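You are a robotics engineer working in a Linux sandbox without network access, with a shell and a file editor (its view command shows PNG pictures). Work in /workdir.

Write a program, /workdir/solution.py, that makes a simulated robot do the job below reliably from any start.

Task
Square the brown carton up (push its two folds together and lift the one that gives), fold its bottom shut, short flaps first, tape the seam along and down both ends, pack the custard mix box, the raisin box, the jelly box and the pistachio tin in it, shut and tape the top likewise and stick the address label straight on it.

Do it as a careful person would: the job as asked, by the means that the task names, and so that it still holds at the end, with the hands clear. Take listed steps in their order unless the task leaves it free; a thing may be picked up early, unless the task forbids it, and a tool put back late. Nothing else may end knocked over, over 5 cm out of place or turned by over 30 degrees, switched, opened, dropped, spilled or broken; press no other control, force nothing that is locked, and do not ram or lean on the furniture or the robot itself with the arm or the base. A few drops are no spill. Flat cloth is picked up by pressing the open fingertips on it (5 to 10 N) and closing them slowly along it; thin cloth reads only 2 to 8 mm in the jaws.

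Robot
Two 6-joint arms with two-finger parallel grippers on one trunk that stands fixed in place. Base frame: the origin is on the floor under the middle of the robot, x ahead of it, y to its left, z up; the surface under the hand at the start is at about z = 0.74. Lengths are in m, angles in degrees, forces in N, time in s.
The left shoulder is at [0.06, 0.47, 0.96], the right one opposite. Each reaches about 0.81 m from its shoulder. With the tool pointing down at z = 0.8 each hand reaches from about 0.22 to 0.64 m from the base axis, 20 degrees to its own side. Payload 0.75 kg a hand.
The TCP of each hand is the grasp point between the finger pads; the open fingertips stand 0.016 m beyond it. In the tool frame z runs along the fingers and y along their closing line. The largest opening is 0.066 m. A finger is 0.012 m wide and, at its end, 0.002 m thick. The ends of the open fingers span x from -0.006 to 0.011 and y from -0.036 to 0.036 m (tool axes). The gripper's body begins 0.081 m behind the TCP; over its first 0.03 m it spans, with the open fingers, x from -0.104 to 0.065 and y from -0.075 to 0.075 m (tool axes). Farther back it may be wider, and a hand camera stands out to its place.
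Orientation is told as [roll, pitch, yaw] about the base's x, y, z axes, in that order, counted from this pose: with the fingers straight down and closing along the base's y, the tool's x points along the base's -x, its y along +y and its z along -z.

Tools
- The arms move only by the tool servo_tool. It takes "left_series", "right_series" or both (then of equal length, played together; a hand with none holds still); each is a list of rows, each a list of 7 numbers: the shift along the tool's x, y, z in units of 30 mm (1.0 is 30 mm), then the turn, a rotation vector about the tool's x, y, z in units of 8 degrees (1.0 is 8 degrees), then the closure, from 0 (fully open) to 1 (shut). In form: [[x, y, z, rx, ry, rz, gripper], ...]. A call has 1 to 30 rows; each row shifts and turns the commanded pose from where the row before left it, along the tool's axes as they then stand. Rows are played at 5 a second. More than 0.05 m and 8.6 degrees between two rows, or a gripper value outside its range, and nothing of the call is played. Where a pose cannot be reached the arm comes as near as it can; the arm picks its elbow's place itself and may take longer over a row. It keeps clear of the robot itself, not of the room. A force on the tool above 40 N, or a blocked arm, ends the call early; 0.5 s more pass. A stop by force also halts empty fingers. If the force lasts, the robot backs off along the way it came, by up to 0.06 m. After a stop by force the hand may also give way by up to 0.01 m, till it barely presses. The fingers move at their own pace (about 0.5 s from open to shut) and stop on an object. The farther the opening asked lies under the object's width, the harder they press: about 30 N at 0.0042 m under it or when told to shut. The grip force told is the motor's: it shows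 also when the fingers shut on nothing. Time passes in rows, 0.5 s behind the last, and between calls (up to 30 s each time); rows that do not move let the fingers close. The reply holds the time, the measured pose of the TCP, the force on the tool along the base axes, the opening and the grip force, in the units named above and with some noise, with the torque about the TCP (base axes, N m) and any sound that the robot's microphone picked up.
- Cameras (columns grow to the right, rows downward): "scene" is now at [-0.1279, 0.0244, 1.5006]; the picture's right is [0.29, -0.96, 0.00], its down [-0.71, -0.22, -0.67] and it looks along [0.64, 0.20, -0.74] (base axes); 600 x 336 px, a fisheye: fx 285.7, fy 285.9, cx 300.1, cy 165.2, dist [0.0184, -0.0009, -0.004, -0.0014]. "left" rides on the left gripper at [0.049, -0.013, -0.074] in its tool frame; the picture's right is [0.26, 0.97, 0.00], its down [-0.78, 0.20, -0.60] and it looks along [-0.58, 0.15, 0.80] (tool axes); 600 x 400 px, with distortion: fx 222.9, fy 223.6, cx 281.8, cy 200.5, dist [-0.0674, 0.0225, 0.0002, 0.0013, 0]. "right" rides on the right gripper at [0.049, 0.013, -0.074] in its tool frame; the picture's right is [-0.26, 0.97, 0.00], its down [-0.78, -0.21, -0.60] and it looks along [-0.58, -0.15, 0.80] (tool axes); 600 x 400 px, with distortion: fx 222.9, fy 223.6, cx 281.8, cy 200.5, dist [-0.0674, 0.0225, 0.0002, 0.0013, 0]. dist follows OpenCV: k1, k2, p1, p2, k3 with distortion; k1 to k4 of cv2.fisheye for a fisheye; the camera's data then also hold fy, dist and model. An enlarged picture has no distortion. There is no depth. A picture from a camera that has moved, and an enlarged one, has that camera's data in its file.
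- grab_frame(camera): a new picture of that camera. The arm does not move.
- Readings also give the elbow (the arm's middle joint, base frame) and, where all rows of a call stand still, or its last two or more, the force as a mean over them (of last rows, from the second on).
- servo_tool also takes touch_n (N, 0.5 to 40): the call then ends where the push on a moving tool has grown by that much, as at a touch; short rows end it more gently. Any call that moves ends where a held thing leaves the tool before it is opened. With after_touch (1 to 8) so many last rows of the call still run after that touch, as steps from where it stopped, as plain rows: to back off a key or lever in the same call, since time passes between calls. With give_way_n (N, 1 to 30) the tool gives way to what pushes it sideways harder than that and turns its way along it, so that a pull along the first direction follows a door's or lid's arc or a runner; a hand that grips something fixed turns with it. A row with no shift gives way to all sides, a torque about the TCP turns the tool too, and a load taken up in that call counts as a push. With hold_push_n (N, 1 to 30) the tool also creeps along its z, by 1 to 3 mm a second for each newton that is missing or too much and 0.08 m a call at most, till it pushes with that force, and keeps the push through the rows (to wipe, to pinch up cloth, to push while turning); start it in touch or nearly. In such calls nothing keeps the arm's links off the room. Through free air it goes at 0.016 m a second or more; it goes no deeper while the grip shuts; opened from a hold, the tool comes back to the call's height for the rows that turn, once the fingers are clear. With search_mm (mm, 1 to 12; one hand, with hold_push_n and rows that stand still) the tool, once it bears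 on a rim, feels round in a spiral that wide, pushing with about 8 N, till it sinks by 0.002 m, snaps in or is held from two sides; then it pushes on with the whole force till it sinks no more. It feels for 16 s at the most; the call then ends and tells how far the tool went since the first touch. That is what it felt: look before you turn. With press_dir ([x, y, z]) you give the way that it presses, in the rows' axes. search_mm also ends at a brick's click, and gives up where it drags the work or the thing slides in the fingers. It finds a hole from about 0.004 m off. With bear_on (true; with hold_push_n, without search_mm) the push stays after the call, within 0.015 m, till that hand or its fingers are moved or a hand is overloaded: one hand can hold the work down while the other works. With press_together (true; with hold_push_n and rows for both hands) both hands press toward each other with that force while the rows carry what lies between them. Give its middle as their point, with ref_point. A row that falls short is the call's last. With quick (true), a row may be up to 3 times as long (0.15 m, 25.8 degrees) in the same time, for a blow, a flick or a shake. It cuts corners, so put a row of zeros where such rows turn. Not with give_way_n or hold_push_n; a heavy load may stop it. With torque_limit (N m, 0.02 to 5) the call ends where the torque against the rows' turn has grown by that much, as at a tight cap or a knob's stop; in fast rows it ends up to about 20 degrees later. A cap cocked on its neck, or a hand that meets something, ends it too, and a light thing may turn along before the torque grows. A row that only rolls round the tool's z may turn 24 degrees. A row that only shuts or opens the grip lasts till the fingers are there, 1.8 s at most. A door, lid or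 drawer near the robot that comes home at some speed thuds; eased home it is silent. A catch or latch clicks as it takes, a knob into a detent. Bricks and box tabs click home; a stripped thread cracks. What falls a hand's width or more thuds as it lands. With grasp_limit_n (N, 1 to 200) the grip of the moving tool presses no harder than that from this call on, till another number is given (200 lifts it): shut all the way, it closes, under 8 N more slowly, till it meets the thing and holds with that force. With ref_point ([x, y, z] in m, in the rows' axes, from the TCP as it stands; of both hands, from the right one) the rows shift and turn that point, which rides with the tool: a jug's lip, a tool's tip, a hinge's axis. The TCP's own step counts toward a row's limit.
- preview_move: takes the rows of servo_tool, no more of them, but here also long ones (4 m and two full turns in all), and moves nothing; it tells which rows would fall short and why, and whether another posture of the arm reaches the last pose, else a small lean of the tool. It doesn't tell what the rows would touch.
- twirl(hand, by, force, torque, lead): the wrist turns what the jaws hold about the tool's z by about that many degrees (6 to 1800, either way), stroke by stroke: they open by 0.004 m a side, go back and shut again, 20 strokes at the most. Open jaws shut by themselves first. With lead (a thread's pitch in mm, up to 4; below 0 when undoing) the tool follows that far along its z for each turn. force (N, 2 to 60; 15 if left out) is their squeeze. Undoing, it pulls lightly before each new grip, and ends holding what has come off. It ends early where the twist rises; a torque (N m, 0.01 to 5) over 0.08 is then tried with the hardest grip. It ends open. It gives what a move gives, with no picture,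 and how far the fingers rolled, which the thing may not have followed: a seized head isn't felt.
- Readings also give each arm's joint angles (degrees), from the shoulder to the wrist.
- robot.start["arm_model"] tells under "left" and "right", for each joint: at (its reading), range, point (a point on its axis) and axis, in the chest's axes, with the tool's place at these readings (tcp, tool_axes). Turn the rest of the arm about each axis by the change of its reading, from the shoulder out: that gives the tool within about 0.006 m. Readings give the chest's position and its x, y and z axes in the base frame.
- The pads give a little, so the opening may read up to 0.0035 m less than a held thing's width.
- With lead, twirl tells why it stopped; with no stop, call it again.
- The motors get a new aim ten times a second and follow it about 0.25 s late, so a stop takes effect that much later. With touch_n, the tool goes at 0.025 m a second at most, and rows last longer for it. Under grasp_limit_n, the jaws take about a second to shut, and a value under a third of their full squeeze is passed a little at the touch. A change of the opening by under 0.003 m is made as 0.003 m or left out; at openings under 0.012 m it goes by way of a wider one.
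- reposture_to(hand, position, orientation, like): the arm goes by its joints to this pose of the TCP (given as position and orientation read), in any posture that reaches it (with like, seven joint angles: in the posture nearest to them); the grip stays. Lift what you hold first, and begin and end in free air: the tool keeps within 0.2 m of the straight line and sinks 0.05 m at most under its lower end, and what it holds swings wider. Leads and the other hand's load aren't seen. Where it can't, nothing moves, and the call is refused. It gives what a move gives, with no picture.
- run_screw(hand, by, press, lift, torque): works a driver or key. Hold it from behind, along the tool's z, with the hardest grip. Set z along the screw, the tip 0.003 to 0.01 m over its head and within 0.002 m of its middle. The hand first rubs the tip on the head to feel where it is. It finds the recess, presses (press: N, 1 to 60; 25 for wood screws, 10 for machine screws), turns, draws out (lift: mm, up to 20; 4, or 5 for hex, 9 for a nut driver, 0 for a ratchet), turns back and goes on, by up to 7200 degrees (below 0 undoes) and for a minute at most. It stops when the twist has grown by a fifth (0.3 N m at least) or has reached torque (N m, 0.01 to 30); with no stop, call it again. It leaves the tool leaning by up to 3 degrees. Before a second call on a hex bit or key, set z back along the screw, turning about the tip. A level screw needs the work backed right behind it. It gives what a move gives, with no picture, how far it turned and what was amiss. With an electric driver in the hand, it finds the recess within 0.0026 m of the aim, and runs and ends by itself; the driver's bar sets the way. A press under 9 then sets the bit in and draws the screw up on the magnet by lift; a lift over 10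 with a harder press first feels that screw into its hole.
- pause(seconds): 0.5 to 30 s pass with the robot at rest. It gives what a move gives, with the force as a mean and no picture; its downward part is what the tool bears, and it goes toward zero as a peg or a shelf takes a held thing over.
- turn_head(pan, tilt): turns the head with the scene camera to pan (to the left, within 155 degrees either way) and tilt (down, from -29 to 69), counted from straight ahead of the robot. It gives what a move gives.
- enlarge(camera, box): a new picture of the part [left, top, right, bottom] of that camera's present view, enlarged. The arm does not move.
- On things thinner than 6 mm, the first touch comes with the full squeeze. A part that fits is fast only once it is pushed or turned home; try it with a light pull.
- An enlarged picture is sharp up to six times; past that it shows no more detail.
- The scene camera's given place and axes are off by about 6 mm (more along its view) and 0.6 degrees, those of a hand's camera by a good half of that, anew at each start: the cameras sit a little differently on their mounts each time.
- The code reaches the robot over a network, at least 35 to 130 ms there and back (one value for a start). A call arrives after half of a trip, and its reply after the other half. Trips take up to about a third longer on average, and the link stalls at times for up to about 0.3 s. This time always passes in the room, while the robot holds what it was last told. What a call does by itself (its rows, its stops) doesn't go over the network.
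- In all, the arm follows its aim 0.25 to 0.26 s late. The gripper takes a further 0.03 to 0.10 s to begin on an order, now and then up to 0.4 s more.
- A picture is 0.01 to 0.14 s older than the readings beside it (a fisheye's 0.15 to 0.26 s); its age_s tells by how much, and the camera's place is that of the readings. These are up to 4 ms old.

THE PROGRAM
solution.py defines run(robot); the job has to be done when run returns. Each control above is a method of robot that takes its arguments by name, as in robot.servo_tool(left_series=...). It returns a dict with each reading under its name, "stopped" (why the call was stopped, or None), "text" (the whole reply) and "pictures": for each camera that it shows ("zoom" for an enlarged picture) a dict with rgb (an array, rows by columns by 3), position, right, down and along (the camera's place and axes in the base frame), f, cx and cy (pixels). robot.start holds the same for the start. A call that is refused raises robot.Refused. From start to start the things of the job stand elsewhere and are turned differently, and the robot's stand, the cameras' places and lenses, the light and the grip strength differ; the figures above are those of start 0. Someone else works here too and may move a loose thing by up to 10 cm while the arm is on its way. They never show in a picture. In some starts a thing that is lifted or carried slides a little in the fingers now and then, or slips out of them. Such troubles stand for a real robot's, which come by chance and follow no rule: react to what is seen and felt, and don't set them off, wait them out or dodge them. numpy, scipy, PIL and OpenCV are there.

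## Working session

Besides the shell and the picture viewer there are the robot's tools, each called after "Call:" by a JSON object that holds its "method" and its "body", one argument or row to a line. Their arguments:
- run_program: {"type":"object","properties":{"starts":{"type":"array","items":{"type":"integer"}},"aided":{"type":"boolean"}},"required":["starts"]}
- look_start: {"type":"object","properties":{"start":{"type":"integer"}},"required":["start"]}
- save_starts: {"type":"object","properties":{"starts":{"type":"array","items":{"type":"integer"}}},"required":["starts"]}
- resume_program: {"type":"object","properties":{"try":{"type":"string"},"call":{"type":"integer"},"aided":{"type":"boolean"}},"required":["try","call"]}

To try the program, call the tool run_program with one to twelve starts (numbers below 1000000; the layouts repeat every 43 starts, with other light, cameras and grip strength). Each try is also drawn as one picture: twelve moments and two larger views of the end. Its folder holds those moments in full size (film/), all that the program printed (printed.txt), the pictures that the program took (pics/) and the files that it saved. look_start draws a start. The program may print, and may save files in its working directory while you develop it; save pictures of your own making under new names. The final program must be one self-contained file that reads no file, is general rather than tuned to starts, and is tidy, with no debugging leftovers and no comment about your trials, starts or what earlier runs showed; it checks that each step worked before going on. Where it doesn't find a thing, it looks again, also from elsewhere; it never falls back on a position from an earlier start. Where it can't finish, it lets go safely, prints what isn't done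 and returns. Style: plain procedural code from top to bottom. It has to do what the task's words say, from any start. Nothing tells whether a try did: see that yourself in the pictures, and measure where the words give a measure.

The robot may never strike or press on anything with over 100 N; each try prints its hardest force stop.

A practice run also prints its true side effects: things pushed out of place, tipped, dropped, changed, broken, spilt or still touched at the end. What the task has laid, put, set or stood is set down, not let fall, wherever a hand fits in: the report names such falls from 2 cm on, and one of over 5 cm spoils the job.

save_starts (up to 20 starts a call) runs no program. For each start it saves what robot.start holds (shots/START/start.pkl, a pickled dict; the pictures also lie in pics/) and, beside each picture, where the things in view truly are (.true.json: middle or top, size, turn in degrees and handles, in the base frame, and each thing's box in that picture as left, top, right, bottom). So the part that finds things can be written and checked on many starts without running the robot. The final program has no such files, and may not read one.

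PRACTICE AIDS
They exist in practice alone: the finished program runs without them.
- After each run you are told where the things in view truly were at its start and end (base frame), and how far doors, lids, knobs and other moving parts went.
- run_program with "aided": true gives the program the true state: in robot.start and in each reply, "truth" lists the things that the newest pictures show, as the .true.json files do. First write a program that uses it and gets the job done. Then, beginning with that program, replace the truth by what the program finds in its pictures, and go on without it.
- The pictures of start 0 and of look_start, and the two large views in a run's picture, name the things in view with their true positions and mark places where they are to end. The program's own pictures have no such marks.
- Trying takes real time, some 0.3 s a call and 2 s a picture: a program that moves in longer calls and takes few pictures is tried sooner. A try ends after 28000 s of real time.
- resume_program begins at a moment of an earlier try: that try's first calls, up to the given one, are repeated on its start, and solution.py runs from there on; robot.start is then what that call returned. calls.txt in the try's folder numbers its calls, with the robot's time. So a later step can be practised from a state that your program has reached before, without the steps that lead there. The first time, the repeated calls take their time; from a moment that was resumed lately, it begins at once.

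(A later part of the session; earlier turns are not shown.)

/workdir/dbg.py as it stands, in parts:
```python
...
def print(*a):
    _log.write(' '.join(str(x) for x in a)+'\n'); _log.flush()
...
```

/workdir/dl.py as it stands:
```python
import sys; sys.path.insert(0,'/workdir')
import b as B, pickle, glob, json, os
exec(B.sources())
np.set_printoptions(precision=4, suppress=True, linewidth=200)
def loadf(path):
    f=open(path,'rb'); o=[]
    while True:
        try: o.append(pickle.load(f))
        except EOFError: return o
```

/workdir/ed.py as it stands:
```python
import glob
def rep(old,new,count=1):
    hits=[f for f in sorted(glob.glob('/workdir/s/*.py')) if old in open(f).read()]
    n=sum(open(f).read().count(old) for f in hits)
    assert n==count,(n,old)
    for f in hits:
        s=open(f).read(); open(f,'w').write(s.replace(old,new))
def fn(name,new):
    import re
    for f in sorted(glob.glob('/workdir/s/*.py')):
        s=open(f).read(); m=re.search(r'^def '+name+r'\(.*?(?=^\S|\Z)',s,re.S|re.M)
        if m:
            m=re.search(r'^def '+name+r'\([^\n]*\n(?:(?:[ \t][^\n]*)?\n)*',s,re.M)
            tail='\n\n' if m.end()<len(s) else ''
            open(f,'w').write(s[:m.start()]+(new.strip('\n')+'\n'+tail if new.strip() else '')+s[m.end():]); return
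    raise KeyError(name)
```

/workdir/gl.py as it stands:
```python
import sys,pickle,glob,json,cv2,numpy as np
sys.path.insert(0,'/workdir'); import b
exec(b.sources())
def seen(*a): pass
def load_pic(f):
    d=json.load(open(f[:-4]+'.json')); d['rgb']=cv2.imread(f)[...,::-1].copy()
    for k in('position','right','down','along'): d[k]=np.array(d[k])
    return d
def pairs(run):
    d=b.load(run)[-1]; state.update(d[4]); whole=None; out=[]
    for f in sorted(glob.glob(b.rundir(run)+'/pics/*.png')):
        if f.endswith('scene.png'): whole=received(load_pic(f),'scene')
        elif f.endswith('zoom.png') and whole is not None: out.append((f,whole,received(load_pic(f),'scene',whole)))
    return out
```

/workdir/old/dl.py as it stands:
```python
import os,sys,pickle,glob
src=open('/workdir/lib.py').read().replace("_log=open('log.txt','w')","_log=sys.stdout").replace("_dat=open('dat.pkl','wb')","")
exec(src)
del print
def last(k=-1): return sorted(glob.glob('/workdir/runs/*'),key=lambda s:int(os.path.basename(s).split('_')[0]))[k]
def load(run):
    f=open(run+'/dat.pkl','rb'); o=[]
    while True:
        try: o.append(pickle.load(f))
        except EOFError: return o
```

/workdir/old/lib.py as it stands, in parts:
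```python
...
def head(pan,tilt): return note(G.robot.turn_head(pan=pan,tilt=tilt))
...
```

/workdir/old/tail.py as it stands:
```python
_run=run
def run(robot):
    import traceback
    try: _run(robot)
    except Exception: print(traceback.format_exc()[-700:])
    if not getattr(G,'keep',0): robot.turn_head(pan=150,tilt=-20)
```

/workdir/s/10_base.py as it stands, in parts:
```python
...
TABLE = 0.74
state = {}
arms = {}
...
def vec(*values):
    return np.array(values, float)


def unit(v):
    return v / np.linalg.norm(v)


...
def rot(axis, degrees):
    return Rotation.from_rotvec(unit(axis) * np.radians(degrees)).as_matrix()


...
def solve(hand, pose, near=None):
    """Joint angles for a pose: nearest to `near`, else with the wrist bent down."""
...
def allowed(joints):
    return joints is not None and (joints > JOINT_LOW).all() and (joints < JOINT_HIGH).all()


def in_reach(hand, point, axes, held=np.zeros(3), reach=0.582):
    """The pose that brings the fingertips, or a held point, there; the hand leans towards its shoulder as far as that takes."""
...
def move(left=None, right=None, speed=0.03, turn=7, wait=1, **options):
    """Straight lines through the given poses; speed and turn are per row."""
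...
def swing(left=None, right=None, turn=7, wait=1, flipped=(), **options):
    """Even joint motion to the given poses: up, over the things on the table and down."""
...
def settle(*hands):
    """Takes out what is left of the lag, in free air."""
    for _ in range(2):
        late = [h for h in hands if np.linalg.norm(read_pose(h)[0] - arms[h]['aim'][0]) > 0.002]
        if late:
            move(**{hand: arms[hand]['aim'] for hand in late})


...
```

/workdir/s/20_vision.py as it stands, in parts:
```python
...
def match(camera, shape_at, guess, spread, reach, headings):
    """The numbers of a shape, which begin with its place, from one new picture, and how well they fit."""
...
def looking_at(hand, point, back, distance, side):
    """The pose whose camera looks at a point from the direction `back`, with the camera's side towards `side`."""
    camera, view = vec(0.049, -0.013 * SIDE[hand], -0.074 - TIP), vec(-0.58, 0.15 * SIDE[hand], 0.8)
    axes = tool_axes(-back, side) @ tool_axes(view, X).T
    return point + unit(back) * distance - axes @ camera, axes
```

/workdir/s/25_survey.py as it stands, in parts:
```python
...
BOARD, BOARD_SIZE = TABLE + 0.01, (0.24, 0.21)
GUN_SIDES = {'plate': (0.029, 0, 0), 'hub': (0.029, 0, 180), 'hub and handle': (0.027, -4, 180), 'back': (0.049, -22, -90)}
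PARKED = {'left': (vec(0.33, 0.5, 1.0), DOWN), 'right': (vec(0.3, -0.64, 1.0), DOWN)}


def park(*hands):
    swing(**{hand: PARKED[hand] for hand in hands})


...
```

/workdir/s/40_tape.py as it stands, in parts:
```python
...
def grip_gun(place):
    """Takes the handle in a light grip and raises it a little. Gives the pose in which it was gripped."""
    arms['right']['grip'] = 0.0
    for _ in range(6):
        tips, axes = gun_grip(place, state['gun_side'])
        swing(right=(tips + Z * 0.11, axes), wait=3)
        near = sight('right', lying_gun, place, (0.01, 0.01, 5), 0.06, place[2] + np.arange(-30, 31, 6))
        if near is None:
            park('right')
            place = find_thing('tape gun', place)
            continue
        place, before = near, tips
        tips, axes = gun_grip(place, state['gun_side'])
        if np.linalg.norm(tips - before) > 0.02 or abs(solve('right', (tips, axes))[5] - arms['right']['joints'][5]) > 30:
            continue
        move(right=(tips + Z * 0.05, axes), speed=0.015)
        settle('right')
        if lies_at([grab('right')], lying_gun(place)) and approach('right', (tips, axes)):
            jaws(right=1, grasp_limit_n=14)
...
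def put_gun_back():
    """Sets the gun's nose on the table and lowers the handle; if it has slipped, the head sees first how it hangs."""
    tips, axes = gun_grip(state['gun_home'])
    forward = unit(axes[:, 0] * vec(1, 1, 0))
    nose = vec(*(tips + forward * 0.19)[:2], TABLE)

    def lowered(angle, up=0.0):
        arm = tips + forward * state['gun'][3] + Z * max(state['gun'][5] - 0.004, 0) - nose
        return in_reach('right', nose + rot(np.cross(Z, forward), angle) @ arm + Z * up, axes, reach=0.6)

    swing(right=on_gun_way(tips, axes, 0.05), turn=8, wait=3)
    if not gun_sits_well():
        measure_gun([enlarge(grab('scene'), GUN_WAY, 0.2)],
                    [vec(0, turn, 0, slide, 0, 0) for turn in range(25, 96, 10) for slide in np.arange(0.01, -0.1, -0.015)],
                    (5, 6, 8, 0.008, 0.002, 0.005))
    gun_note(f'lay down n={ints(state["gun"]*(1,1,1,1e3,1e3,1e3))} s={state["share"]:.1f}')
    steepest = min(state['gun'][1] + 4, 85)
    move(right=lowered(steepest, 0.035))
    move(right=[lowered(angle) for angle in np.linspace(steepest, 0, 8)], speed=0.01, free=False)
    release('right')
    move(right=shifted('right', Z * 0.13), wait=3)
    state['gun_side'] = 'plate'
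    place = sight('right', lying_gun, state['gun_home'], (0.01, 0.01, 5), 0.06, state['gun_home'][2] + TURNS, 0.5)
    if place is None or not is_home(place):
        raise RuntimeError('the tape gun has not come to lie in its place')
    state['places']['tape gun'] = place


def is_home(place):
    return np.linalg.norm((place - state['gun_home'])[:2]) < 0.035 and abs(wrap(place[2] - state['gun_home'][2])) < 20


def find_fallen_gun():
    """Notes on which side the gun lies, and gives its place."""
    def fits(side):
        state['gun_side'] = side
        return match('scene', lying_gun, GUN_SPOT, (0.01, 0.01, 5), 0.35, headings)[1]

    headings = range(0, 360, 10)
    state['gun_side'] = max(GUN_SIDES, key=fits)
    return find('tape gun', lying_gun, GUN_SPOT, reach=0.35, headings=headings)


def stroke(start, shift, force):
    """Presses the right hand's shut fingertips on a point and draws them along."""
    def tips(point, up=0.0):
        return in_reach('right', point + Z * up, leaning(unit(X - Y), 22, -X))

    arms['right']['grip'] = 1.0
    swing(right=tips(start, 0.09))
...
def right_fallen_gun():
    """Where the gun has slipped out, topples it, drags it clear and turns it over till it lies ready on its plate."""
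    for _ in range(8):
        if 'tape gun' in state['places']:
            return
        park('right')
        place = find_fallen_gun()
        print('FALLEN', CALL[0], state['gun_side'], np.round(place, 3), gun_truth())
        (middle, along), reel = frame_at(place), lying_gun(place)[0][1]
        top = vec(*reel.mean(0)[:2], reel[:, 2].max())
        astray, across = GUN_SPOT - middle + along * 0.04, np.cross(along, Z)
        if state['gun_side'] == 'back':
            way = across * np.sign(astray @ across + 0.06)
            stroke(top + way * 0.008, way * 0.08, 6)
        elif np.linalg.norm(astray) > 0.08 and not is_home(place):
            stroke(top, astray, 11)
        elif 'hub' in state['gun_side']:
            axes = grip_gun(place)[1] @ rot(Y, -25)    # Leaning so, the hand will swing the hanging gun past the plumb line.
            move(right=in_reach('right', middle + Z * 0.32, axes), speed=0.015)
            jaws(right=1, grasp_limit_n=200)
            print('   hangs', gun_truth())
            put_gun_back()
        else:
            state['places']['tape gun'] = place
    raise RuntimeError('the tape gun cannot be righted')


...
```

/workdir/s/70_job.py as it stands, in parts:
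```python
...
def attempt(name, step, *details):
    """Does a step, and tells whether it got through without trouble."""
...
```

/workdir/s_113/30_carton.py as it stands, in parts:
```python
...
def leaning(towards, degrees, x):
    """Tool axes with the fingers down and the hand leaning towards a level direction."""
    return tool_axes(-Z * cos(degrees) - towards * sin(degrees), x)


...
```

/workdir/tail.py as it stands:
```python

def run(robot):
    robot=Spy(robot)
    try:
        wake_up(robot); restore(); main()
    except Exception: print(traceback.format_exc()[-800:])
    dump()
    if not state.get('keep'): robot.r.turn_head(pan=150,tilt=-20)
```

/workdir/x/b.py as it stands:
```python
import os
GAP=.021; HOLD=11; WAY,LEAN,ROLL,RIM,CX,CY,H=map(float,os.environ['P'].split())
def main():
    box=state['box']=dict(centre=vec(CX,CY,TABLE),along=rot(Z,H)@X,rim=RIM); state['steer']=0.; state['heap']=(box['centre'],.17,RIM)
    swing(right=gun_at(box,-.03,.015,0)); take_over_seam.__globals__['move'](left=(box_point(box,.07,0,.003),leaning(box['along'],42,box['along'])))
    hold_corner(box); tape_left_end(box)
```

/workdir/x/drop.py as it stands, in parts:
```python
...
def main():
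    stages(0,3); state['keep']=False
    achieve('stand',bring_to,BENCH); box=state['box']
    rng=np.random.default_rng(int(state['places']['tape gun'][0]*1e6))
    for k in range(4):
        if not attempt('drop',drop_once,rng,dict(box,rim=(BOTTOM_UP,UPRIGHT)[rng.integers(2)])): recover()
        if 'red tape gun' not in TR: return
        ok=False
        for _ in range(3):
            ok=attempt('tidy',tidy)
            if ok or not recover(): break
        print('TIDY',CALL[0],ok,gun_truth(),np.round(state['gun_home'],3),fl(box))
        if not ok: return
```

```bash
cd /workdir; for d in runs/120_*; do echo "# $d"; grep 'DROP\|FALLEN\|TIDY\|TROUBLE\|Error\|STOP.*limit' $d/log.txt | sed 's/ l=.*//; s/ hz=[0-9.]*//; s/<attempt.*//; s/  */ /g; s/ hd=[-0-9]*//' | cut -c1-150 | awk '{k=$0; sub(/\[[0-9]+\]/,"",k); if(k!=p) print; p=k}' | head -22; done
```

```text
# runs/120_start1
DROP [128] leg 1 0.8 tips 558,-454,1108 -> c=522,-354,769 yaw=-161.0 tilt=0
FALLEN 142 back [ 0.277 -0.858 97.262] c=522,-354,769 yaw=-161.0 tilt=0
FALLEN 159 back [ 0.271 -0.858 97.749] c=522,-354,769 yaw=-161.0 tilt=0
FALLEN 179 back [ 0.276 -0.858 97.201] c=522,-354,769 yaw=-161.0 tilt=0
FALLEN 196 back [ 0.276 -0.858 97.337] c=522,-354,769 yaw=-161.0 tilt=0
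FALLEN 213 back [ 0.276 -0.858 97.32 ] c=522,-354,769 yaw=-161.0 tilt=0
FALLEN 230 back [ 0.271 -0.858 97.85 ] c=522,-354,769 yaw=-161.0 tilt=0
FALLEN 247 back [ 0.271 -0.858 97.771] c=522,-354,769 yaw=-161.0 tilt=0
FALLEN 264 back [ 0.271 -0.858 97.739] c=522,-354,769 yaw=-161.0 tilt=0
TROUBLE [270] tidy: the tape gun cannot be righted right_fallen_gun:1691<tidy:2329
FALLEN 292 back [ 0.276 -0.858 97.3 ] c=522,-354,769 yaw=-161.0 tilt=0
FALLEN 309 back [ 0.276 -0.857 97.308] c=522,-354,769 yaw=-161.0 tilt=0
FALLEN 326 back [ 0.271 -0.858 97.816] c=522,-354,769 yaw=-161.0 tilt=0
FALLEN 343 back [ 0.271 -0.858 97.734] c=522,-354,769 yaw=-161.0 tilt=0
FALLEN 360 back [ 0.271 -0.858 97.819] c=522,-354,769 yaw=-161.0 tilt=0
FALLEN 377 back [ 0.271 -0.858 97.801] c=522,-354,769 yaw=-161.0 tilt=0
FALLEN 394 back [ 0.271 -0.858 97.757] c=522,-354,769 yaw=-161.0 tilt=0
FALLEN 411 back [ 0.271 -0.858 97.773] c=522,-354,769 yaw=-161.0 tilt=0
TROUBLE [417] tidy: the tape gun cannot be righted right_fallen_gun:1691<tidy:2329
FALLEN 442 back [ 0.276 -0.858 97.294] c=522,-354,769 yaw=-161.0 tilt=0
FALLEN 459 back [ 0.271 -0.858 97.773] c=522,-354,769 yaw=-161.0 tilt=0
FALLEN 476 back [ 0.276 -0.858 97.317] c=522,-354,769 yaw=-161.0 tilt=0
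# runs/120_start10
DROP [144] leg 3 0.2 tips 518,-434,1169 -> c=648,-532,789 yaw=148.0 tilt=90
FALLEN 155 back [ 0.655 -0.534 148.181] c=648,-532,789 yaw=148.0 tilt=90
FALLEN 172 back [ 0.652 -0.536 149.507] c=646,-535,789 yaw=149.0 tilt=90
FALLEN 189 back [ 0.653 -0.539 149.745] c=646,-538,789 yaw=150.0 tilt=90
FALLEN 206 back [ 0.653 -0.542 149.932] c=647,-541,789 yaw=150.0 tilt=90
FALLEN 223 back [ 0.655 -0.544 149.804] c=648,-543,789 yaw=150.0 tilt=90
FALLEN 240 hub and handle [ 0.63 -0.596 157.885] c=623,-595,767 yaw=158.0 tilt=176
FALLEN 257 hub [ 0.442 -0.537 161.304] c=437,-536,769 yaw=162.0 tilt=180
TROUBLE [280] tidy: the tape gun has not come to lie in its place put_gun_back:1635<right_fallen_gun:1688<tidy:2329
FALLEN 302 plate [ 0.506 -0.479 11.93 ] c=502,-479,769 yaw=12.0 tilt=0
TIDY 323 True c=475,-490,769 yaw=10.0 tilt=0 [ 0.472 -0.489 10.54 ]
DROP [342] leg 1 0.7 tips 542,-456,1038 -> c=564,-529,767 yaw=-167.0 tilt=176
FALLEN 353 hub and handle [ 0.567 -0.529 191.976] c=564,-529,767 yaw=-167.0 tilt=176
FALLEN 370 hub and handle [ 0.42 -0.559 192.644] c=417,-557,767 yaw=-167.0 tilt=176
TIDY 391 True c=481,-490,769 yaw=10.0 tilt=0 [ 0.472 -0.489 10.54 ]
DROP [410] leg 4 0.7 tips 444,-504,981 -> c=352,-386,767 yaw=22.0 tilt=175
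FALLEN 421 hub and handle [ 0.357 -0.389 19.827] c=351,-386,767 yaw=21.0 tilt=176
FALLEN 438 hub and handle [ 0.484 -0.523 15.679] c=477,-519,767 yaw=17.0 tilt=176
TIDY 459 True c=484,-490,769 yaw=10.0 tilt=0 [ 0.472 -0.489 10.54 ]
DROP [478] leg 0 0.7 tips 465,-476,1030 -> c=331,-356,767 yaw=15.0 tilt=176
FALLEN 489 hub and handle [ 0.337 -0.359 13.353] c=331,-356,767 yaw=15.0 tilt=176
FALLEN 507 hub and handle [ 0.485 -0.526 11.081] c=478,-522,767 yaw=12.0 tilt=176
# runs/120_start12
DROP [145] leg 1 0.5 tips 526,-460,1085 -> unseen
# runs/120_start13
DROP [140] leg 2 0.0 tips 562,-457,1097 -> c=493,-541,767 yaw=168.0 tilt=176
FALLEN 151 hub and handle [ 0.495 -0.542 167.001] c=493,-541,767 yaw=168.0 tilt=176
FALLEN 168 hub [ 0.417 -0.542 168.367] c=416,-541,769 yaw=169.0 tilt=180
TIDY 190 True c=530,-473,769 yaw=-17.0 tilt=0 [ 0.522 -0.471 354.835]
DROP [209] leg 3 0.6 tips 489,-458,1104 -> c=615,-438,767 yaw=-123.0 tilt=176
FALLEN 220 back [ 0.263 -0.81 89.806] c=615,-438,767 yaw=-123.0 tilt=176
FALLEN 237 back [ 0.262 -0.81 89.658] c=615,-438,767 yaw=-123.0 tilt=176
FALLEN 254 back [ 0.263 -0.81 89.713] c=615,-438,767 yaw=-123.0 tilt=176
FALLEN 271 back [ 0.262 -0.81 89.598] c=615,-438,767 yaw=-123.0 tilt=176
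FALLEN 288 back [ 0.263 -0.81 89.687] c=615,-438,767 yaw=-123.0 tilt=176
FALLEN 305 back [ 0.263 -0.81 89.763] c=615,-438,767 yaw=-123.0 tilt=176
FALLEN 322 back [ 0.263 -0.81 89.686] c=615,-438,767 yaw=-123.0 tilt=176
FALLEN 339 back [ 0.256 -0.81 83.524] c=615,-438,767 yaw=-123.0 tilt=176
TROUBLE [345] tidy: the tape gun cannot be righted right_fallen_gun:1691<tidy:2329
FALLEN 367 back [ 0.262 -0.81 89.775] c=615,-438,767 yaw=-123.0 tilt=176
FALLEN 384 back [ 0.263 -0.81 89.571] c=615,-438,767 yaw=-123.0 tilt=176
FALLEN 401 back [ 0.262 -0.81 89.858] c=615,-438,767 yaw=-123.0 tilt=176
FALLEN 418 back [ 0.263 -0.81 89.716] c=615,-438,767 yaw=-123.0 tilt=176
FALLEN 435 back [ 0.263 -0.81 89.775] c=615,-438,767 yaw=-123.0 tilt=176
FALLEN 452 back [ 0.263 -0.81 89.679] c=615,-438,767 yaw=-123.0 tilt=176
FALLEN 469 back [ 0.263 -0.81 89.783] c=615,-438,767 yaw=-123.0 tilt=176
FALLEN 486 back [ 0.256 -0.81 83.623] c=615,-438,767 yaw=-123.0 tilt=176
# runs/120_start15
DROP [147] leg 1 0.4 tips 517,-461,1044 -> c=545,-568,769 yaw=18.0 tilt=0
FALLEN 158 plate [ 0.55 -0.564 18.156] c=545,-568,769 yaw=18.0 tilt=0
TIDY 176 True c=405,-626,769 yaw=5.0 tilt=0 [ 0.402 -0.626 4.343]
DROP [194] leg 0 0.3 tips 409,-571,990 -> c=320,-440,767 yaw=40.0 tilt=176
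FALLEN 205 hub and handle [ 0.326 -0.44 38.452] c=320,-440,767 yaw=40.0 tilt=176
FALLEN 222 hub and handle [ 0.478 -0.518 36.135] c=472,-517,767 yaw=37.0 tilt=176
TIDY 244 True c=413,-627,769 yaw=5.0 tilt=0 [ 0.402 -0.626 4.343]
DROP [267] leg 2 0.8 tips 568,-464,963 -> c=470,-433,827 yaw=141.0 tilt=90
TROUBLE [284] tidy: the tape gun is not to be seen find:675<find_fallen_gun:1651<right_fallen_gun:1673<tidy:2329
TIDY 351 False c=470,-433,827 yaw=141.0 tilt=90 [ 0.402 -0.626 4.343]
# runs/120_start17
DROP [143] leg 1 0.2 tips 495,-465,1064 -> unseen
# runs/120_start20
DROP [142] leg 2 0.7 tips 567,-462,923 -> c=510,-412,827 yaw=129.0 tilt=90
TROUBLE [159] tidy: the tape gun is not to be seen find:675<find_fallen_gun:1651<right_fallen_gun:1673<tidy:2329
TIDY 226 False c=510,-412,827 yaw=129.0 tilt=90 [ 0.515 -0.562 -5.68 ]
# runs/120_start3
DROP [140] leg 0 0.6 tips 455,-515,1021 -> unseen
# runs/120_start4
DROP [139] leg 4 0.1 tips 471,-483,1072 -> c=359,-512,789 yaw=44.0 tilt=90
FALLEN 150 back [ 0.362 -0.515 44.083] c=359,-512,789 yaw=44.0 tilt=90
FALLEN 167 plate [ 0.403 -0.571 28.988] c=403,-571,769 yaw=29.0 tilt=0
FALLEN 184 plate [ 0.483 -0.541 28.196] c=483,-542,769 yaw=28.0 tilt=0
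TIDY 184 True c=483,-542,769 yaw=28.0 tilt=0 [ 0.501 -0.517 32.831]
DROP [203] leg 3 0.5 tips 500,-450,1107 -> c=443,-432,767 yaw=67.0 tilt=175
FALLEN 214 hub [ 0.444 -0.431 60.377] c=441,-432,767 yaw=66.0 tilt=174
FALLEN 231 hub [ 0.457 -0.501 52.719] c=453,-501,767 yaw=58.0 tilt=175
TIDY 253 True c=514,-512,769 yaw=33.0 tilt=0 [ 0.501 -0.517 32.831]
DROP [273] leg 0 0.2 tips 475,-529,982 -> c=338,-441,767 yaw=42.0 tilt=175
FALLEN 284 hub and handle [ 0.341 -0.443 39.575] c=338,-441,767 yaw=42.0 tilt=175
FALLEN 301 hub and handle [ 0.471 -0.514 39.347] c=469,-512,767 yaw=40.0 tilt=176
TIDY 322 True c=516,-513,769 yaw=33.0 tilt=0 [ 0.501 -0.517 32.831]
DROP [340] leg 1 0.2 tips 500,-463,1043 -> c=422,-468,767 yaw=49.0 tilt=174
FALLEN 351 hub and handle [ 0.424 -0.471 48.268] c=422,-469,767 yaw=49.0 tilt=176
TIDY 379 True c=513,-512,769 yaw=33.0 tilt=0 [ 0.501 -0.517 32.831]
# runs/120_start6
DROP [127] leg 3 0.5 tips 495,-451,1137 -> c=543,-317,789 yaw=-75.0 tilt=90
TROUBLE [144] tidy: the tape gun is not to be seen find:675<find_fallen_gun:1651<right_fallen_gun:1673<tidy:2329
TIDY 211 False c=543,-317,789 yaw=-75.0 tilt=90 [ 0.454 -0.531 1.812]
# runs/120_start7
DROP [141] leg 0 0.2 tips 416,-547,977 -> c=374,-620,769 yaw=12.0 tilt=0
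FALLEN 152 plate [ 0.366 -0.624 11.319] c=374,-620,769 yaw=12.0 tilt=0
FALLEN 169 plate [ 0.487 -0.554 10.722] c=494,-551,769 yaw=11.0 tilt=0
TIDY 188 True c=452,-550,769 yaw=1.0 tilt=0 [ 0.437 -0.557 0.817]
DROP [208] leg 0 0.4 tips 430,-527,995 -> c=329,-396,767 yaw=17.0 tilt=174
FALLEN 219 hub and handle [ 0.326 -0.4 13.452] c=329,-396,767 yaw=17.0 tilt=174
FALLEN 236 hub and handle [ 0.479 -0.53 9.895] c=484,-524,767 yaw=11.0 tilt=176
TIDY 258 True c=461,-551,769 yaw=1.0 tilt=0 [ 0.437 -0.557 0.817]
TROUBLE [273] drop: the right hand cannot reach [ 0.485 -0.468 1.051] swing:306<drop_once:2337
TIDY 289 True c=455,-552,769 yaw=1.0 tilt=0 [ 0.437 -0.557 0.817]
DROP [309] leg 2 0.4 tips 567,-461,961 -> c=486,-400,827 yaw=134.0 tilt=90
TROUBLE [326] tidy: the tape gun is not to be seen find:675<find_fallen_gun:1651<right_fallen_gun:1673<tidy:2329
TIDY 393 False c=486,-400,827 yaw=134.0 tilt=90 [ 0.437 -0.557 0.817]
# runs/120_start9
DROP [142] leg 3 0.8 tips 481,-465,1107 -> c=424,-326,767 yaw=21.0 tilt=176
FALLEN 153 hub and handle [ 0.428 -0.327 19.795] c=424,-326,767 yaw=21.0 tilt=176
FALLEN 170 hub and handle [ 0.483 -0.514 2.776] c=477,-512,767 yaw=4.0 tilt=176
TIDY 192 True c=471,-577,769 yaw=-3.0 tilt=0 [ 0.457 -0.582 356.074]
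DROP [212] leg 3 0.8 tips 483,-464,1098 -> c=416,-317,767 yaw=-2.0 tilt=176
FALLEN 223 hub and handle [ 0.422 -0.318 -2.352] c=416,-317,767 yaw=-2.0 tilt=176
FALLEN 241 hub and handle [ 0.494 -0.528 339.589] c=486,-526,767 yaw=-20.0 tilt=176
TIDY 261 True c=473,-579,769 yaw=-3.0 tilt=0 [ 0.457 -0.582 356.074]
DROP [280] leg 2 0.3 tips 567,-458,1060 -> c=692,-558,789 yaw=162.0 tilt=90
FALLEN 291 back [ 0.698 -0.557 162.477] c=692,-558,789 yaw=162.0 tilt=90
FALLEN 308 back [ 0.698 -0.557 162.462] c=692,-558,789 yaw=162.0 tilt=90
FALLEN 325 back [ 0.701 -0.555 160.945] c=696,-556,789 yaw=161.0 tilt=90
FALLEN 342 back [ 0.703 -0.558 161.57 ] c=697,-559,789 yaw=161.0 tilt=90
FALLEN 359 hub and handle [ 0.683 -0.602 165.671] c=678,-605,767 yaw=167.0 tilt=176
STOP 365 stopped in row 5 (right hand): the force on the tool passed its limit at 42 N (the readings are from after the
TROUBLE [365] tidy: a move was stopped in row 5 (right hand): the force on the tool passed its limit at 42 N (the readings are from after the stop); t
FALLEN 387 hub and handle [ 0.487 -0.564 172.205] c=484,-564,767 yaw=173.0 tilt=176
TIDY 410 True c=471,-588,769 yaw=-4.0 tilt=0 [ 0.457 -0.582 356.074]
DROP [429] leg 3 0.3 tips 515,-440,1114 -> c=547,-500,767 yaw=155.0 tilt=176
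FALLEN 440 hub and handle [ 0.553 -0.501 154.354] c=547,-500,767 yaw=155.0 tilt=176
FALLEN 457 hub and handle [ 0.424 -0.533 155.238] c=419,-533,767 yaw=156.0 tilt=176
TIDY 478 True c=468,-583,769 yaw=-4.0 tilt=0 [ 0.457 -0.582 356.074]
```

```bash
cd /workdir && cat rd.py; python3 rd.py runs/120_start9 291 298 right; python3 rd.py runs/120_start9 359 366 right;  python3 rd.py runs/120_start10 155 162 right; python3 rd.py runs/120_start4 150 157 right; grep -B12 'TROUBLE .280' runs/120_start10/log.txt | cut -c1-160;  grep -B9 'FALLEN 142' runs/120_start1/log.txt | cut -c1-160; grep -B9 'FALLEN 220' runs/120_start13/log.txt | cut -c1-160; grep -B14 'TROUBLE .144' runs/120_start6/log.txt | cut -c1-160
```

```text
import sys,pickle,glob,numpy as np
from dl import *
def recs(run):
    f=open(glob.glob(f'/workdir/runs/{run}')[0]+'/dat.pkl','rb'); o={}
    while True:
        try: x=pickle.load(f); o[x[0]]=x
        except EOFError: return o
if __name__=='__main__':
    R=recs(sys.argv[1])
    for c in range(int(sys.argv[2]),int(sys.argv[3])+1):
        _,A,r,T,K=R[c]; arms.update(A); state['reply']=r; s=f'{c} t={r["time_s"]:.0f}'
        for h in (sys.argv[4:] or HANDS):
            p=read_pose(h)[0]; f=lambda v:','.join(str(int(round(x))) for x in v)
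            s+=f' |{h[0]} {f((p-Z*TABLE)*1000)} e{f((p-A[h]["aim"][0])*1000)} F{f(np.array(state["reply"][h+"_force"]))} q{f(told_joints(h))} g{read_gap(h)*1000:.0f}'
        print(s,r.get('heard',''),(r.get('stopped') or '')[:40])
[251] seen 46 scene 442,-537 [161.3] 0.59 44
[253] seen 47 scene 444,-541 [160.8] 0.39 31
[255] seen 48 scene 481,-536 [143.5] 0.24 20
[257] seen 49 scene 442,-537 [161.3] 0.58 44
FALLEN 257 hub [  0.442  -0.537 161.304] c=437,-536,769 yaw=162.0 tilt=180 hd=152 hz=0.769
[259] seen 50 right 441,-535 [162.3] 0.76 102
  lies [1.  2.2] 0.5 70
[266] gun 0.0239 11.9 |r 553,-589,3 e1,0,-3 F0,0,1
   hangs c=427,-527,952 yaw=-30.0 tilt=83 hd=25 hz=1.045
[274] seen 51 scene 8828,85891 [-4.7 -0.1  0.   0. ] 0.00 0
[274] lay down n=9,86,-5,-64,1,15 s=0.4 true=-324,-24,-67 dR=-9,-16,-1 c=376,-208
[280] seen 52 right 508,-478 [11.8] 0.96 70
TROUBLE [280] tidy: the tape gun has not come to lie in its place put_gun_back:1635<right_fallen_gun:1688<tidy:2329<attempt:2170
[116] gun 0.022 13.2 |r 488,-534,9 e-1,0,-1 F-2,0,4
[119] gun 0.0218 33.0 |r 487,-539,163 e-3,-4,-2 F3,0,-6
DROP [128] leg 1 0.8 tips 558,-454,1108 -> c=522,-354,769 yaw=-161.0 tilt=0 hd=-150 hz=0.769
[131] seen 14 scene 307,-814 [218.5] 0.08 11
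[133] seen 15 scene 297,-814 [269.3] 0.09 11
[135] seen 16 scene 302,-817 [259.2] 0.08 10
[137] seen 17 scene 276,-857 [97.3] 0.46 13
[139] seen 18 scene 276,-858 [97.4] 0.39 11
[142] seen 19 scene 277,-858 [97.3] 0.46 13
FALLEN 142 back [ 0.277 -0.858 97.262] c=522,-354,769 yaw=-161.0 tilt=0 hd=-150 hz=0.769
  lies [-0.2 -0.4] 0.85 91
[198] gun 0.022 12.1 |r 487,-479,8 e-1,1,-2 F2,0,3
[201] gun 0.0219 31.8 |r 487,-483,162 e-1,-4,-3 F2,0,-7
DROP [209] leg 3 0.6 tips 489,-458,1104 -> c=615,-438,767 yaw=-123.0 tilt=176 hd=-133 hz=0.761
[212] seen 29 scene 269,-834 [69.9] 0.29 11
[214] seen 30 scene 276,-839 [109.7] 0.27 12
[216] seen 31 scene 267,-836 [90.4] 0.28 10
[218] seen 32 scene 262,-810 [89.7] 0.37 14
[220] seen 33 scene 263,-810 [89.8] 0.41 15
FALLEN 220 back [ 0.263 -0.81  89.806] c=615,-438,767 yaw=-123.0 tilt=176 hd=-133 hz=0.761
[107] seen 12 scene 379,-209 [121.6  -1.5  -2.2  -2.2  -1.4  -2. ] 0.89 260
[107] stands l=0 r=-0 f=0 b=-1 w=88.7 c=378,-206,916 -58 |r 298,-639,256 e-2,1,-4 F4,-4,1
[110] seen 13 right 454,-531 [1.8] 0.76 90
  lies [-1.3 -0.2] 0.81 84
[115] gun 0.0222 13.8 |r 415,-546,9 e0,3,-1 F-2,0,2
[118] gun 0.0219 23.0 |r 410,-555,164 e-5,-6,-1 F1,0,-7
DROP [127] leg 3 0.5 tips 495,-451,1137 -> c=543,-317,789 yaw=-75.0 tilt=90 hd=-74 hz=0.772
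[130] seen 14 scene 250,-882 [90.] 0.11 11
[132] seen 15 scene 251,-889 [110.1] 0.12 11
[134] seen 16 scene 255,-886 [120.] 0.12 12
[136] seen 17 scene 605,-447 [326.4] 0.17 16
[138] seen 18 scene 604,-447 [327.1] 0.19 17
[141] seen 19 scene 604,-447 [326.6] 0.18 17
[143] seen 20 right 685,-376 [160.7] 0.10 7
TROUBLE [144] tidy: the tape gun is not to be seen find:675<find_fallen_gun:1651<right_fallen_gun:1673<tidy:2329<attempt:2170Traceback (most recent call last):
  File "/workdir/rd.py", line 9, in <module>
    R=recs(sys.argv[1])
  File "/workdir/rd.py", line 4, in recs
    f=open(glob.glob(f'/workdir/runs/{run}')[0]+'/dat.pkl','rb'); o={}
           ~~~~~~~~~~~~~~~~~~~~~~~~~~~~~~~~~^^^
IndexError: list index out of range
Traceback (most recent call last):
  File "/workdir/rd.py", line 9, in <module>
    R=recs(sys.argv[1])
  File "/workdir/rd.py", line 4, in recs
    f=open(glob.glob(f'/workdir/runs/{run}')[0]+'/dat.pkl','rb'); o={}
           ~~~~~~~~~~~~~~~~~~~~~~~~~~~~~~~~~^^^
IndexError: list index out of range
Traceback (most recent call last):
  File "/workdir/rd.py", line 9, in <module>
    R=recs(sys.argv[1])
  File "/workdir/rd.py", line 4, in recs
    f=open(glob.glob(f'/workdir/runs/{run}')[0]+'/dat.pkl','rb'); o={}
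           ~~~~~~~~~~~~~~~~~~~~~~~~~~~~~~~~~^^^
IndexError: list index out of range
Traceback (most recent call last):
  File "/workdir/rd.py", line 9, in <module>
    R=recs(sys.argv[1])
  File "/workdir/rd.py", line 4, in recs
    f=open(glob.glob(f'/workdir/runs/{run}')[0]+'/dat.pkl','rb'); o={}
           ~~~~~~~~~~~~~~~~~~~~~~~~~~~~~~~~~^^^
IndexError: list index out of range
```

```bash
cd /workdir && cat > /tmp/crop.py <<'E'
import cv2,glob,json,numpy as np,sys
ims=[]
for s in (1,13,6,15,20,7):
    f=sorted(glob.glob(f'/workdir/runs/120_start{s}/pics/*_scene.png'))[-1]
    im=cv2.imread(f); ims.append(cv2.resize(im[50:290,330:600],None,fx=2,fy=2,interpolation=cv2.INTER_CUBIC))
cv2.imwrite('/workdir/v/m.png',np.vstack([np.hstack(ims[:3]),np.hstack(ims[3:])]))
E
python3 /tmp/crop.py
```

```text
(no output)
```

View /workdir/v/m.png

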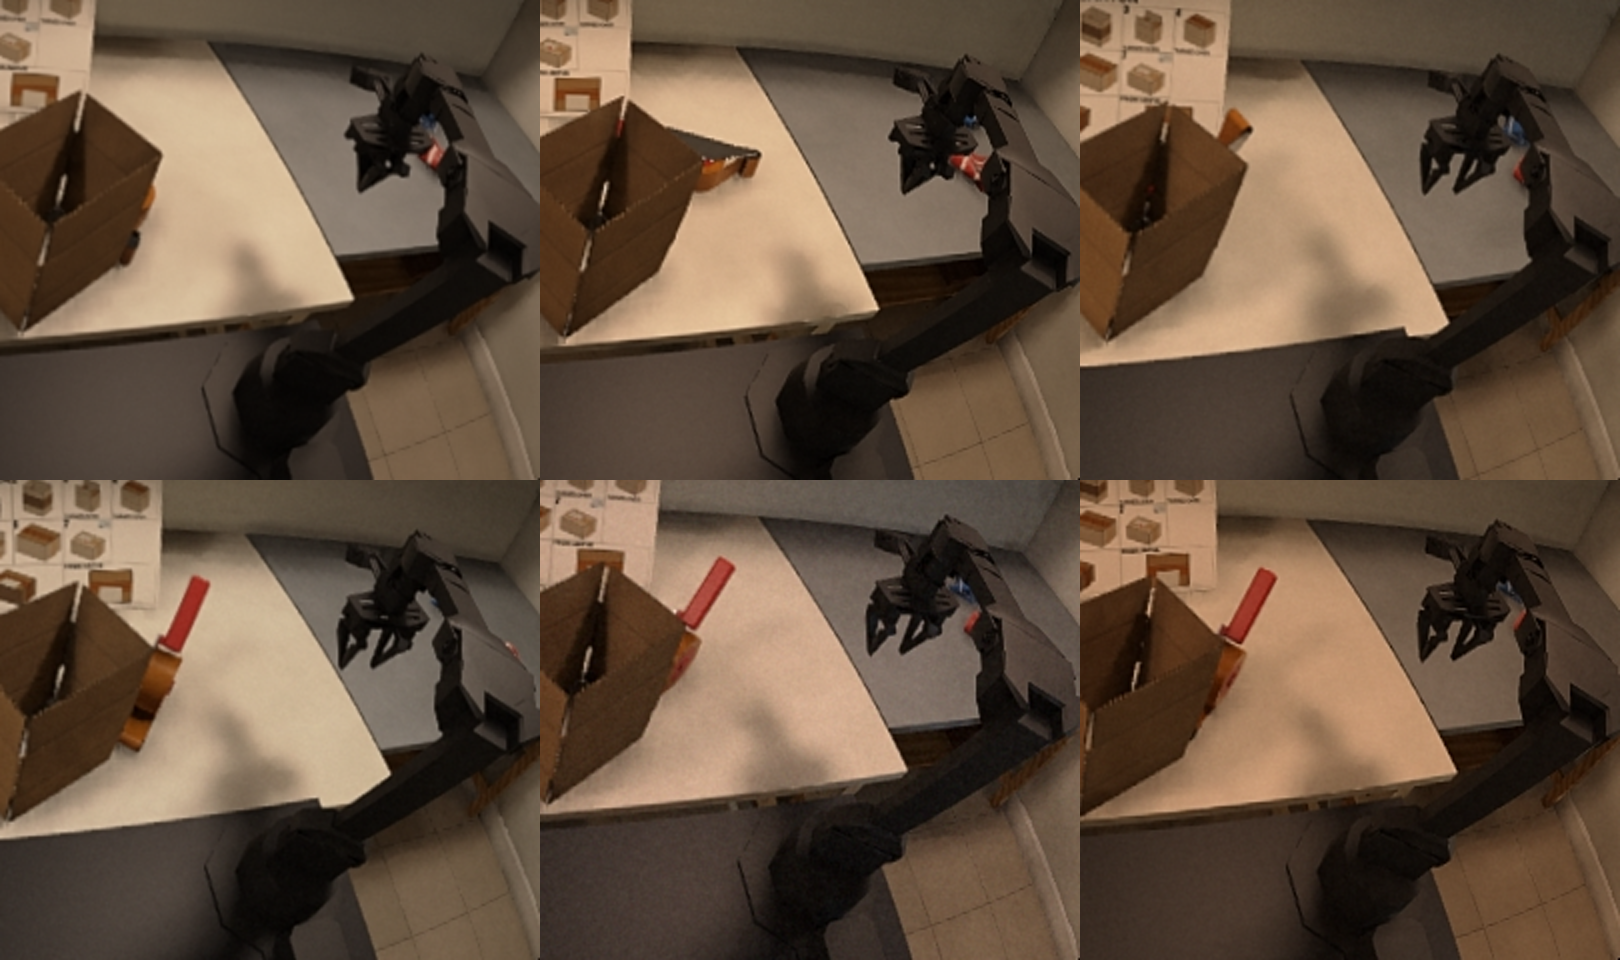

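```bash
cd /workdir && python3 rd.py 120_start9 291 297 right; python3 rd.py 120_start9 359 366 right;  python3 rd.py 120_start10 155 161 right; python3 rd.py 120_start4 150 156 right; grep -c SHORT runs/120_start9/log.txt; grep 'STOP' runs/120_start9/log.txt runs/120_start10/log.txt | cut -c1-120 | head -20
```

```text
291 t=532 |r 300,-639,257 e0,1,-3 F-2,2,-3 q-36,-11,111,2,81,-31 g66  
292 t=540 |r 664,-556,197 e5,0,1 F-9,3,-2 q-14,46,41,17,80,-8 g0  
293 t=541 |r 660,-555,181 e1,1,-5 F3,0,0 q-14,46,44,17,78,-9 g0  
294 t=542 |r 658,-554,181 e0,0,0 F4,0,1 q-14,46,45,17,78,-9 g0  stopped in row 2 (right hand): the force
295 t=545 |r 659,-556,109 e0,0,3 F-8,2,0 q-14,49,52,18,69,-12 g0  
296 t=548 |r 633,-630,107 e-2,2,1 F-8,3,0 q-21,50,50,15,73,-19 g0  
297 t=550 |r 626,-633,215 e-9,-1,8 F1,-1,-2 q-22,37,54,17,74,-18 g0  
359 t=621 |r 289,-631,236 e-11,9,-24 F3,-2,1 q-39,-15,119,7,74,-33 g0  
360 t=630 |r 652,-576,138 e2,7,-6 F-7,2,-1 q-16,45,54,18,69,-14 g0  
361 t=631 |r 652,-577,125 e1,6,-10 F-7,2,1 q-16,47,53,17,69,-14 g0  
362 t=635 |r 661,-572,61 e0,0,0 F7,-1,2 q-15,55,49,17,67,-14 g0  stopped in row 13 (right hand): the forc
363 t=636 |r 668,-568,60 e18,15,5 F-8,4,21 q-15,56,48,18,67,-14 g0  
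364 t=643 |r 471,-521,58 e-179,62,3 F14,-4,33 q-16,29,99,20,60,-23 g0  
365 t=644 |r 454,-517,59 e0,0,0 F-4,1,1 q-16,28,102,20,60,-23 g0  stopped in row 5 (right hand): the force
366 t=645 |r 455,-516,60 e1,1,1 F-5,2,2 q-16,28,102,20,60,-23 g23  
155 t=297 |r 301,-641,260 e1,-1,0 F3,-3,1 q-36,-12,111,0,82,-34 g66  
156 t=306 |r 618,-516,195 e0,7,-1 F-3,0,0 q-11,44,43,15,93,-8 g0  
157 t=306 |r 618,-525,186 e0,-2,0 F1,-1,1 q-11,44,45,15,91,-9 g0  
158 t=310 |r 619,-522,114 e0,0,0 F6,-1,1 q-11,52,45,14,88,-11 g0  stopped in row 13 (right hand): the forc
159 t=312 |r 613,-521,105 e-5,3,-1 F-10,2,0 q-11,53,44,14,90,-10 g0  
160 t=314 |r 568,-590,101 e-7,1,-5 F2,-1,-1 q-18,52,46,11,96,-18 g0  
161 t=317 |r 574,-592,210 e-2,-1,4 F2,-1,-3 q-18,42,44,13,101,-15 g0  
150 t=278 |r 299,-640,259 e-1,0,-1 F2,-1,-1 q-36,-11,111,0,80,-35 g66  
151 t=285 |r 392,-490,198 e0,2,2 F-4,0,-2 q-11,11,99,12,88,-16 g0  
152 t=286 |r 393,-492,186 e0,1,0 F0,0,2 q-12,12,100,12,86,-16 g0  
153 t=290 |r 392,-492,114 e-1,1,0 F0,0,1 q-12,19,106,12,74,-19 g0  
154 t=290 |r 392,-493,108 e-1,0,2 F-2,0,15 q-12,19,107,12,73,-20 g0  
155 t=293 |r 446,-550,99 e-3,1,-7 F-4,2,0 q-17,31,89,10,81,-23 g0  
156 t=296 |r 447,-553,204 e-1,-2,-2 F3,-1,-2 q-18,24,79,10,97,-20 g0  
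0
runs/120_start9/log.txt:STOP 294 stopped in row 2 (right hand): the force on the tool changed by as much as was asked; t
runs/120_start9/log.txt:STOP 328 stopped in row 13 (right hand): the force on the tool changed by as much as was asked; 
runs/120_start9/log.txt:STOP 345 stopped in row 3 (right hand): the force on the tool changed by as much as was asked; t
runs/120_start9/log.txt:STOP 362 stopped in row 13 (right hand): the force on the tool changed by as much as was asked; 
runs/120_start9/log.txt:STOP 365 stopped in row 5 (right hand): the force on the tool passed its limit at 42 N (the read
runs/120_start10/log.txt:STOP 158 stopped in row 13 (right hand): the force on the tool changed by as much as was asked;
runs/120_start10/log.txt:STOP 175 stopped in row 13 (right hand): the force on the tool changed by as much as was asked;
runs/120_start10/log.txt:STOP 192 stopped in row 12 (right hand): the force on the tool changed by as much as was asked;
runs/120_start10/log.txt:STOP 209 stopped in row 9 (right hand): the force on the tool changed by as much as was asked; 
runs/120_start10/log.txt:STOP 243 stopped in row 13 (right hand): the force on the tool changed by as much as was asked;
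```

```bash
cd /workdir && cat > /tmp/e.py <<'E'
from ed import *
rep("""GUN_SIDES = {'plate': (0.029, 0, 0), 'hub': (0.029, 0, 180), 'hub and handle': (0.027, -4, 180), 'back': (0.049, -22, -90)}
""","""GUN_SIDES = {'plate': (0.029, 0, 0), 'hub': (0.029, 0, 180), 'hub and handle': (0.027, -4, 180),
             'roll and handle': (0.049, -22, -90), 'roll and roller': (0.087, 49, -90)}
""")
fn('find_fallen_gun','''
def find_fallen_gun():
    """Notes on which side the gun lies, and gives its place. The right hand looks, as the carton may hide it from the head."""
    def seen_on(side, near, reach):
        state['gun_side'] = side
        return *match('right', lying_gun, near, (0.01, 0.01, 5), reach, range(0, 360, 10)), side

    arms['right']['grip'] = 0.0
    for place in vec(0.48, -0.5, 0), vec(0.36, -0.56, 0), vec(0.62, -0.56, 0), vec(0.52, -0.38, 0):
        for reach in (0.24, 0.07):
            view = looking_at('right', vec(place[0], place[1] - 0.03, TABLE + 0.04), unit(Z * 3 - X - Y), 0.34, -Y)
            swing(right=in_reach('right', *view), wait=3)
            place, share, state['gun_side'] = max((seen_on(side, place, reach) for side in GUN_SIDES), key=lambda found: found[1])
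        if share > 0.45:
            return place
    raise RuntimeError('the tape gun is not to be seen')
''')
fn('stroke','''
def stroke(start, shift):
    """Presses the right hand's shut fingertips on a point and draws them along."""
    def tips(point, up=0.0):
        return in_reach('right', point + Z * up, leaning(unit(shift), 18, -X))

    arms['right']['grip'] = 1.0
    swing(right=tips(start, 0.13))
    move(right=tips(start, 0.015), speed=0.015)
    settle('right')
    move(right=tips(start), speed=0.008, free=False, push={'right': -Z * 11})
    move(right=tips(start + shift), speed=0.008, free=False, push={'right': unit(shift) * 5 - Z * 11})
    move(right=tips(start + shift, 0.1), speed=0.015)
''')
rep("""        park('right')
        place = find_fallen_gun()
""","""        place = find_fallen_gun()
""")
rep("""        if state['gun_side'] == 'back':
            way = across * np.sign(astray @ across + 0.06)
            stroke(top + way * 0.008, way * 0.08, 6)
        elif np.linalg.norm(astray) > 0.08 and not is_home(place):
            stroke(top, astray, 11)
""","""        if 'roll' in state['gun_side']:
            way = across * np.sign(astray @ across + 0.06)
            stroke(top + way * 0.008, way * 0.08)
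        elif np.linalg.norm(astray) > 0.08 and not is_home(place):
            stroke(top, unit(astray) * min(np.linalg.norm(astray), 0.16))
""")
rep("""            state['places']['tape gun'] = place
    raise RuntimeError('the tape gun cannot be righted')""","""            state['places']['tape gun'] = place
    raise RuntimeError('the tape gun cannot be righted')""")
rep("""        if 'tape gun' in state['places']:
            return
        place = find_fallen_gun()""","""        if 'tape gun' in state['places']:
            return park('right')
        place = find_fallen_gun()""")
E
PYTHONPATH=.:$PYTHONPATH python3 /tmp/e.py; cat > /tmp/t2.py <<'E'
exec(open('/workdir/gl.py').read())
for x in (0.2,0.3,0.4,0.5,0.6,0.7,0.8):
  s=''
  for y in (-0.78,-0.65,-0.5,-0.35,-0.22):
    view = in_reach('right',*looking_at('right', vec(x, y - 0.03, TABLE + 0.04), unit(Z * 3 - X - Y), 0.34, -Y)); q=solve('right',view)
    s+=f' | {"ok " if allowed(q) else "BAD"} {None if q is None else np.round(q[2:]).astype(int)} z{view[0][2]-TABLE:.2f}'
  print(x,s)
bad=0
for x in np.arange(0.26,0.76,0.04):
  for y in np.arange(-0.68,-0.3,0.04):
    for a in range(0,360,30):
      for up in (0.056,0.235):
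        p=in_reach('right',vec(x,y,TABLE+up),leaning(rot(Z,a)@X,18,-X)); q=solve('right',p)
        if not allowed(q): bad+=1; print('bad',round(x,2),round(y,2),a,up,None if q is None else np.round(q)) if bad<8 else 0
print(bad)
E
python3 /tmp/t2.py
```

```text
0.2  | ok  [ 101    6   59 -171] z0.25 | ok  [ 125    4   59 -167] z0.25 | ok  [ 143   -2   74 -148] z0.25 | ok  [143 -15 105 -27] z0.25 | ok  [129 -10  95  -6] z0.25
0.3  | ok  [  95    0   60 -154] z0.25 | ok  [ 119   -4   58 -143] z0.25 | ok  [ 135  -13   68 -111] z0.25 | ok  [136 -19  85 -56] z0.25 | ok  [123 -16  88 -28] z0.25
0.4  | ok  [  83   -4   64 -140] z0.25 | ok  [ 107   -9   60 -126] z0.25 | ok  [122 -16  65 -98] z0.25 | ok  [122 -20  76 -64] z0.25 | ok  [111 -18  83 -42] z0.25
0.5  | ok  [  62   -7   72 -131] z0.25 | ok  [  89  -12   65 -116] z0.25 | ok  [104 -17  67 -93] z0.25 | ok  [104 -19  75 -69] z0.25 | ok  [ 93 -19  83 -52] z0.25
0.6  | ok  [  45  -10   70 -124] z0.25 | ok  [  62  -13   76 -111] z0.25 | ok  [ 79 -17  74 -92] z0.25 | ok  [ 79 -19  80 -73] z0.25 | ok  [ 66 -19  89 -60] z0.25
0.7  | ok  [  45  -13   45 -117] z0.25 | ok  [  46  -15   67 -108] z0.25 | ok  [ 46 -17  83 -94] z0.25 | ok  [ 44 -19  89 -79] z0.25 | ok  [ 46 -20  83 -66] z0.25
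0.8  | BAD None z0.25 | ok  [  45  -19   37 -101] z0.25 | ok  [ 44 -19  56 -91] z0.25 | ok  [ 44 -21  60 -78] z0.25 | ok  [ 44 -23  56 -67] z0.25
bad 0.7 -0.68 0 0.235 None
bad 0.7 -0.68 330 0.235 None
bad 0.74 -0.68 0 0.056 None
bad 0.74 -0.68 0 0.235 None
bad 0.74 -0.68 30 0.235 None
bad 0.74 -0.68 300 0.056 [-20.  69.  29.  13.  52. -22.]
bad 0.74 -0.68 300 0.235 None
41
```

```bash
cd /workdir && cat > /tmp/e.py <<'E'
from ed import *
rep("""            return park('right')
        place = find_fallen_gun()""","""            return
        place = find_fallen_gun()""")
rep("""            state['places']['tape gun'] = place
    raise RuntimeError('the tape gun cannot be righted')""","""            state['places']['tape gun'] = place
        park('right')
    raise RuntimeError('the tape gun cannot be righted')""")
E
PYTHONPATH=.:$PYTHONPATH python3 /tmp/e.py; sed -i "/if 'red tape gun' not in TR: return/d; s/for _ in range(3):/for _ in range(2):/" x/drop.py; ./b.py k,drop; cat > dl.sh <<'E'
#!/bin/bash
for d in runs/$1_*; do echo "# $d"; grep 'DROP\|FALLEN\|TIDY\|TROUBLE\|Error\|STOP.*limit' $d/log.txt | sed 's/ l=.*//; s/ hz=[0-9.]*//; s/<attempt.*//; s/  */ /g; s/ hd=[-0-9]*//; s/ and /+/; s/tips [-0-9,]* //; s/\(TIDY.*\) \[.*/\1/; s/\(FALLEN.*\) \[.*\]/\1/' | cut -c1-130 | head -${2:-20}; done
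E
chmod +x dl.sh
```

```text
(no output)
```

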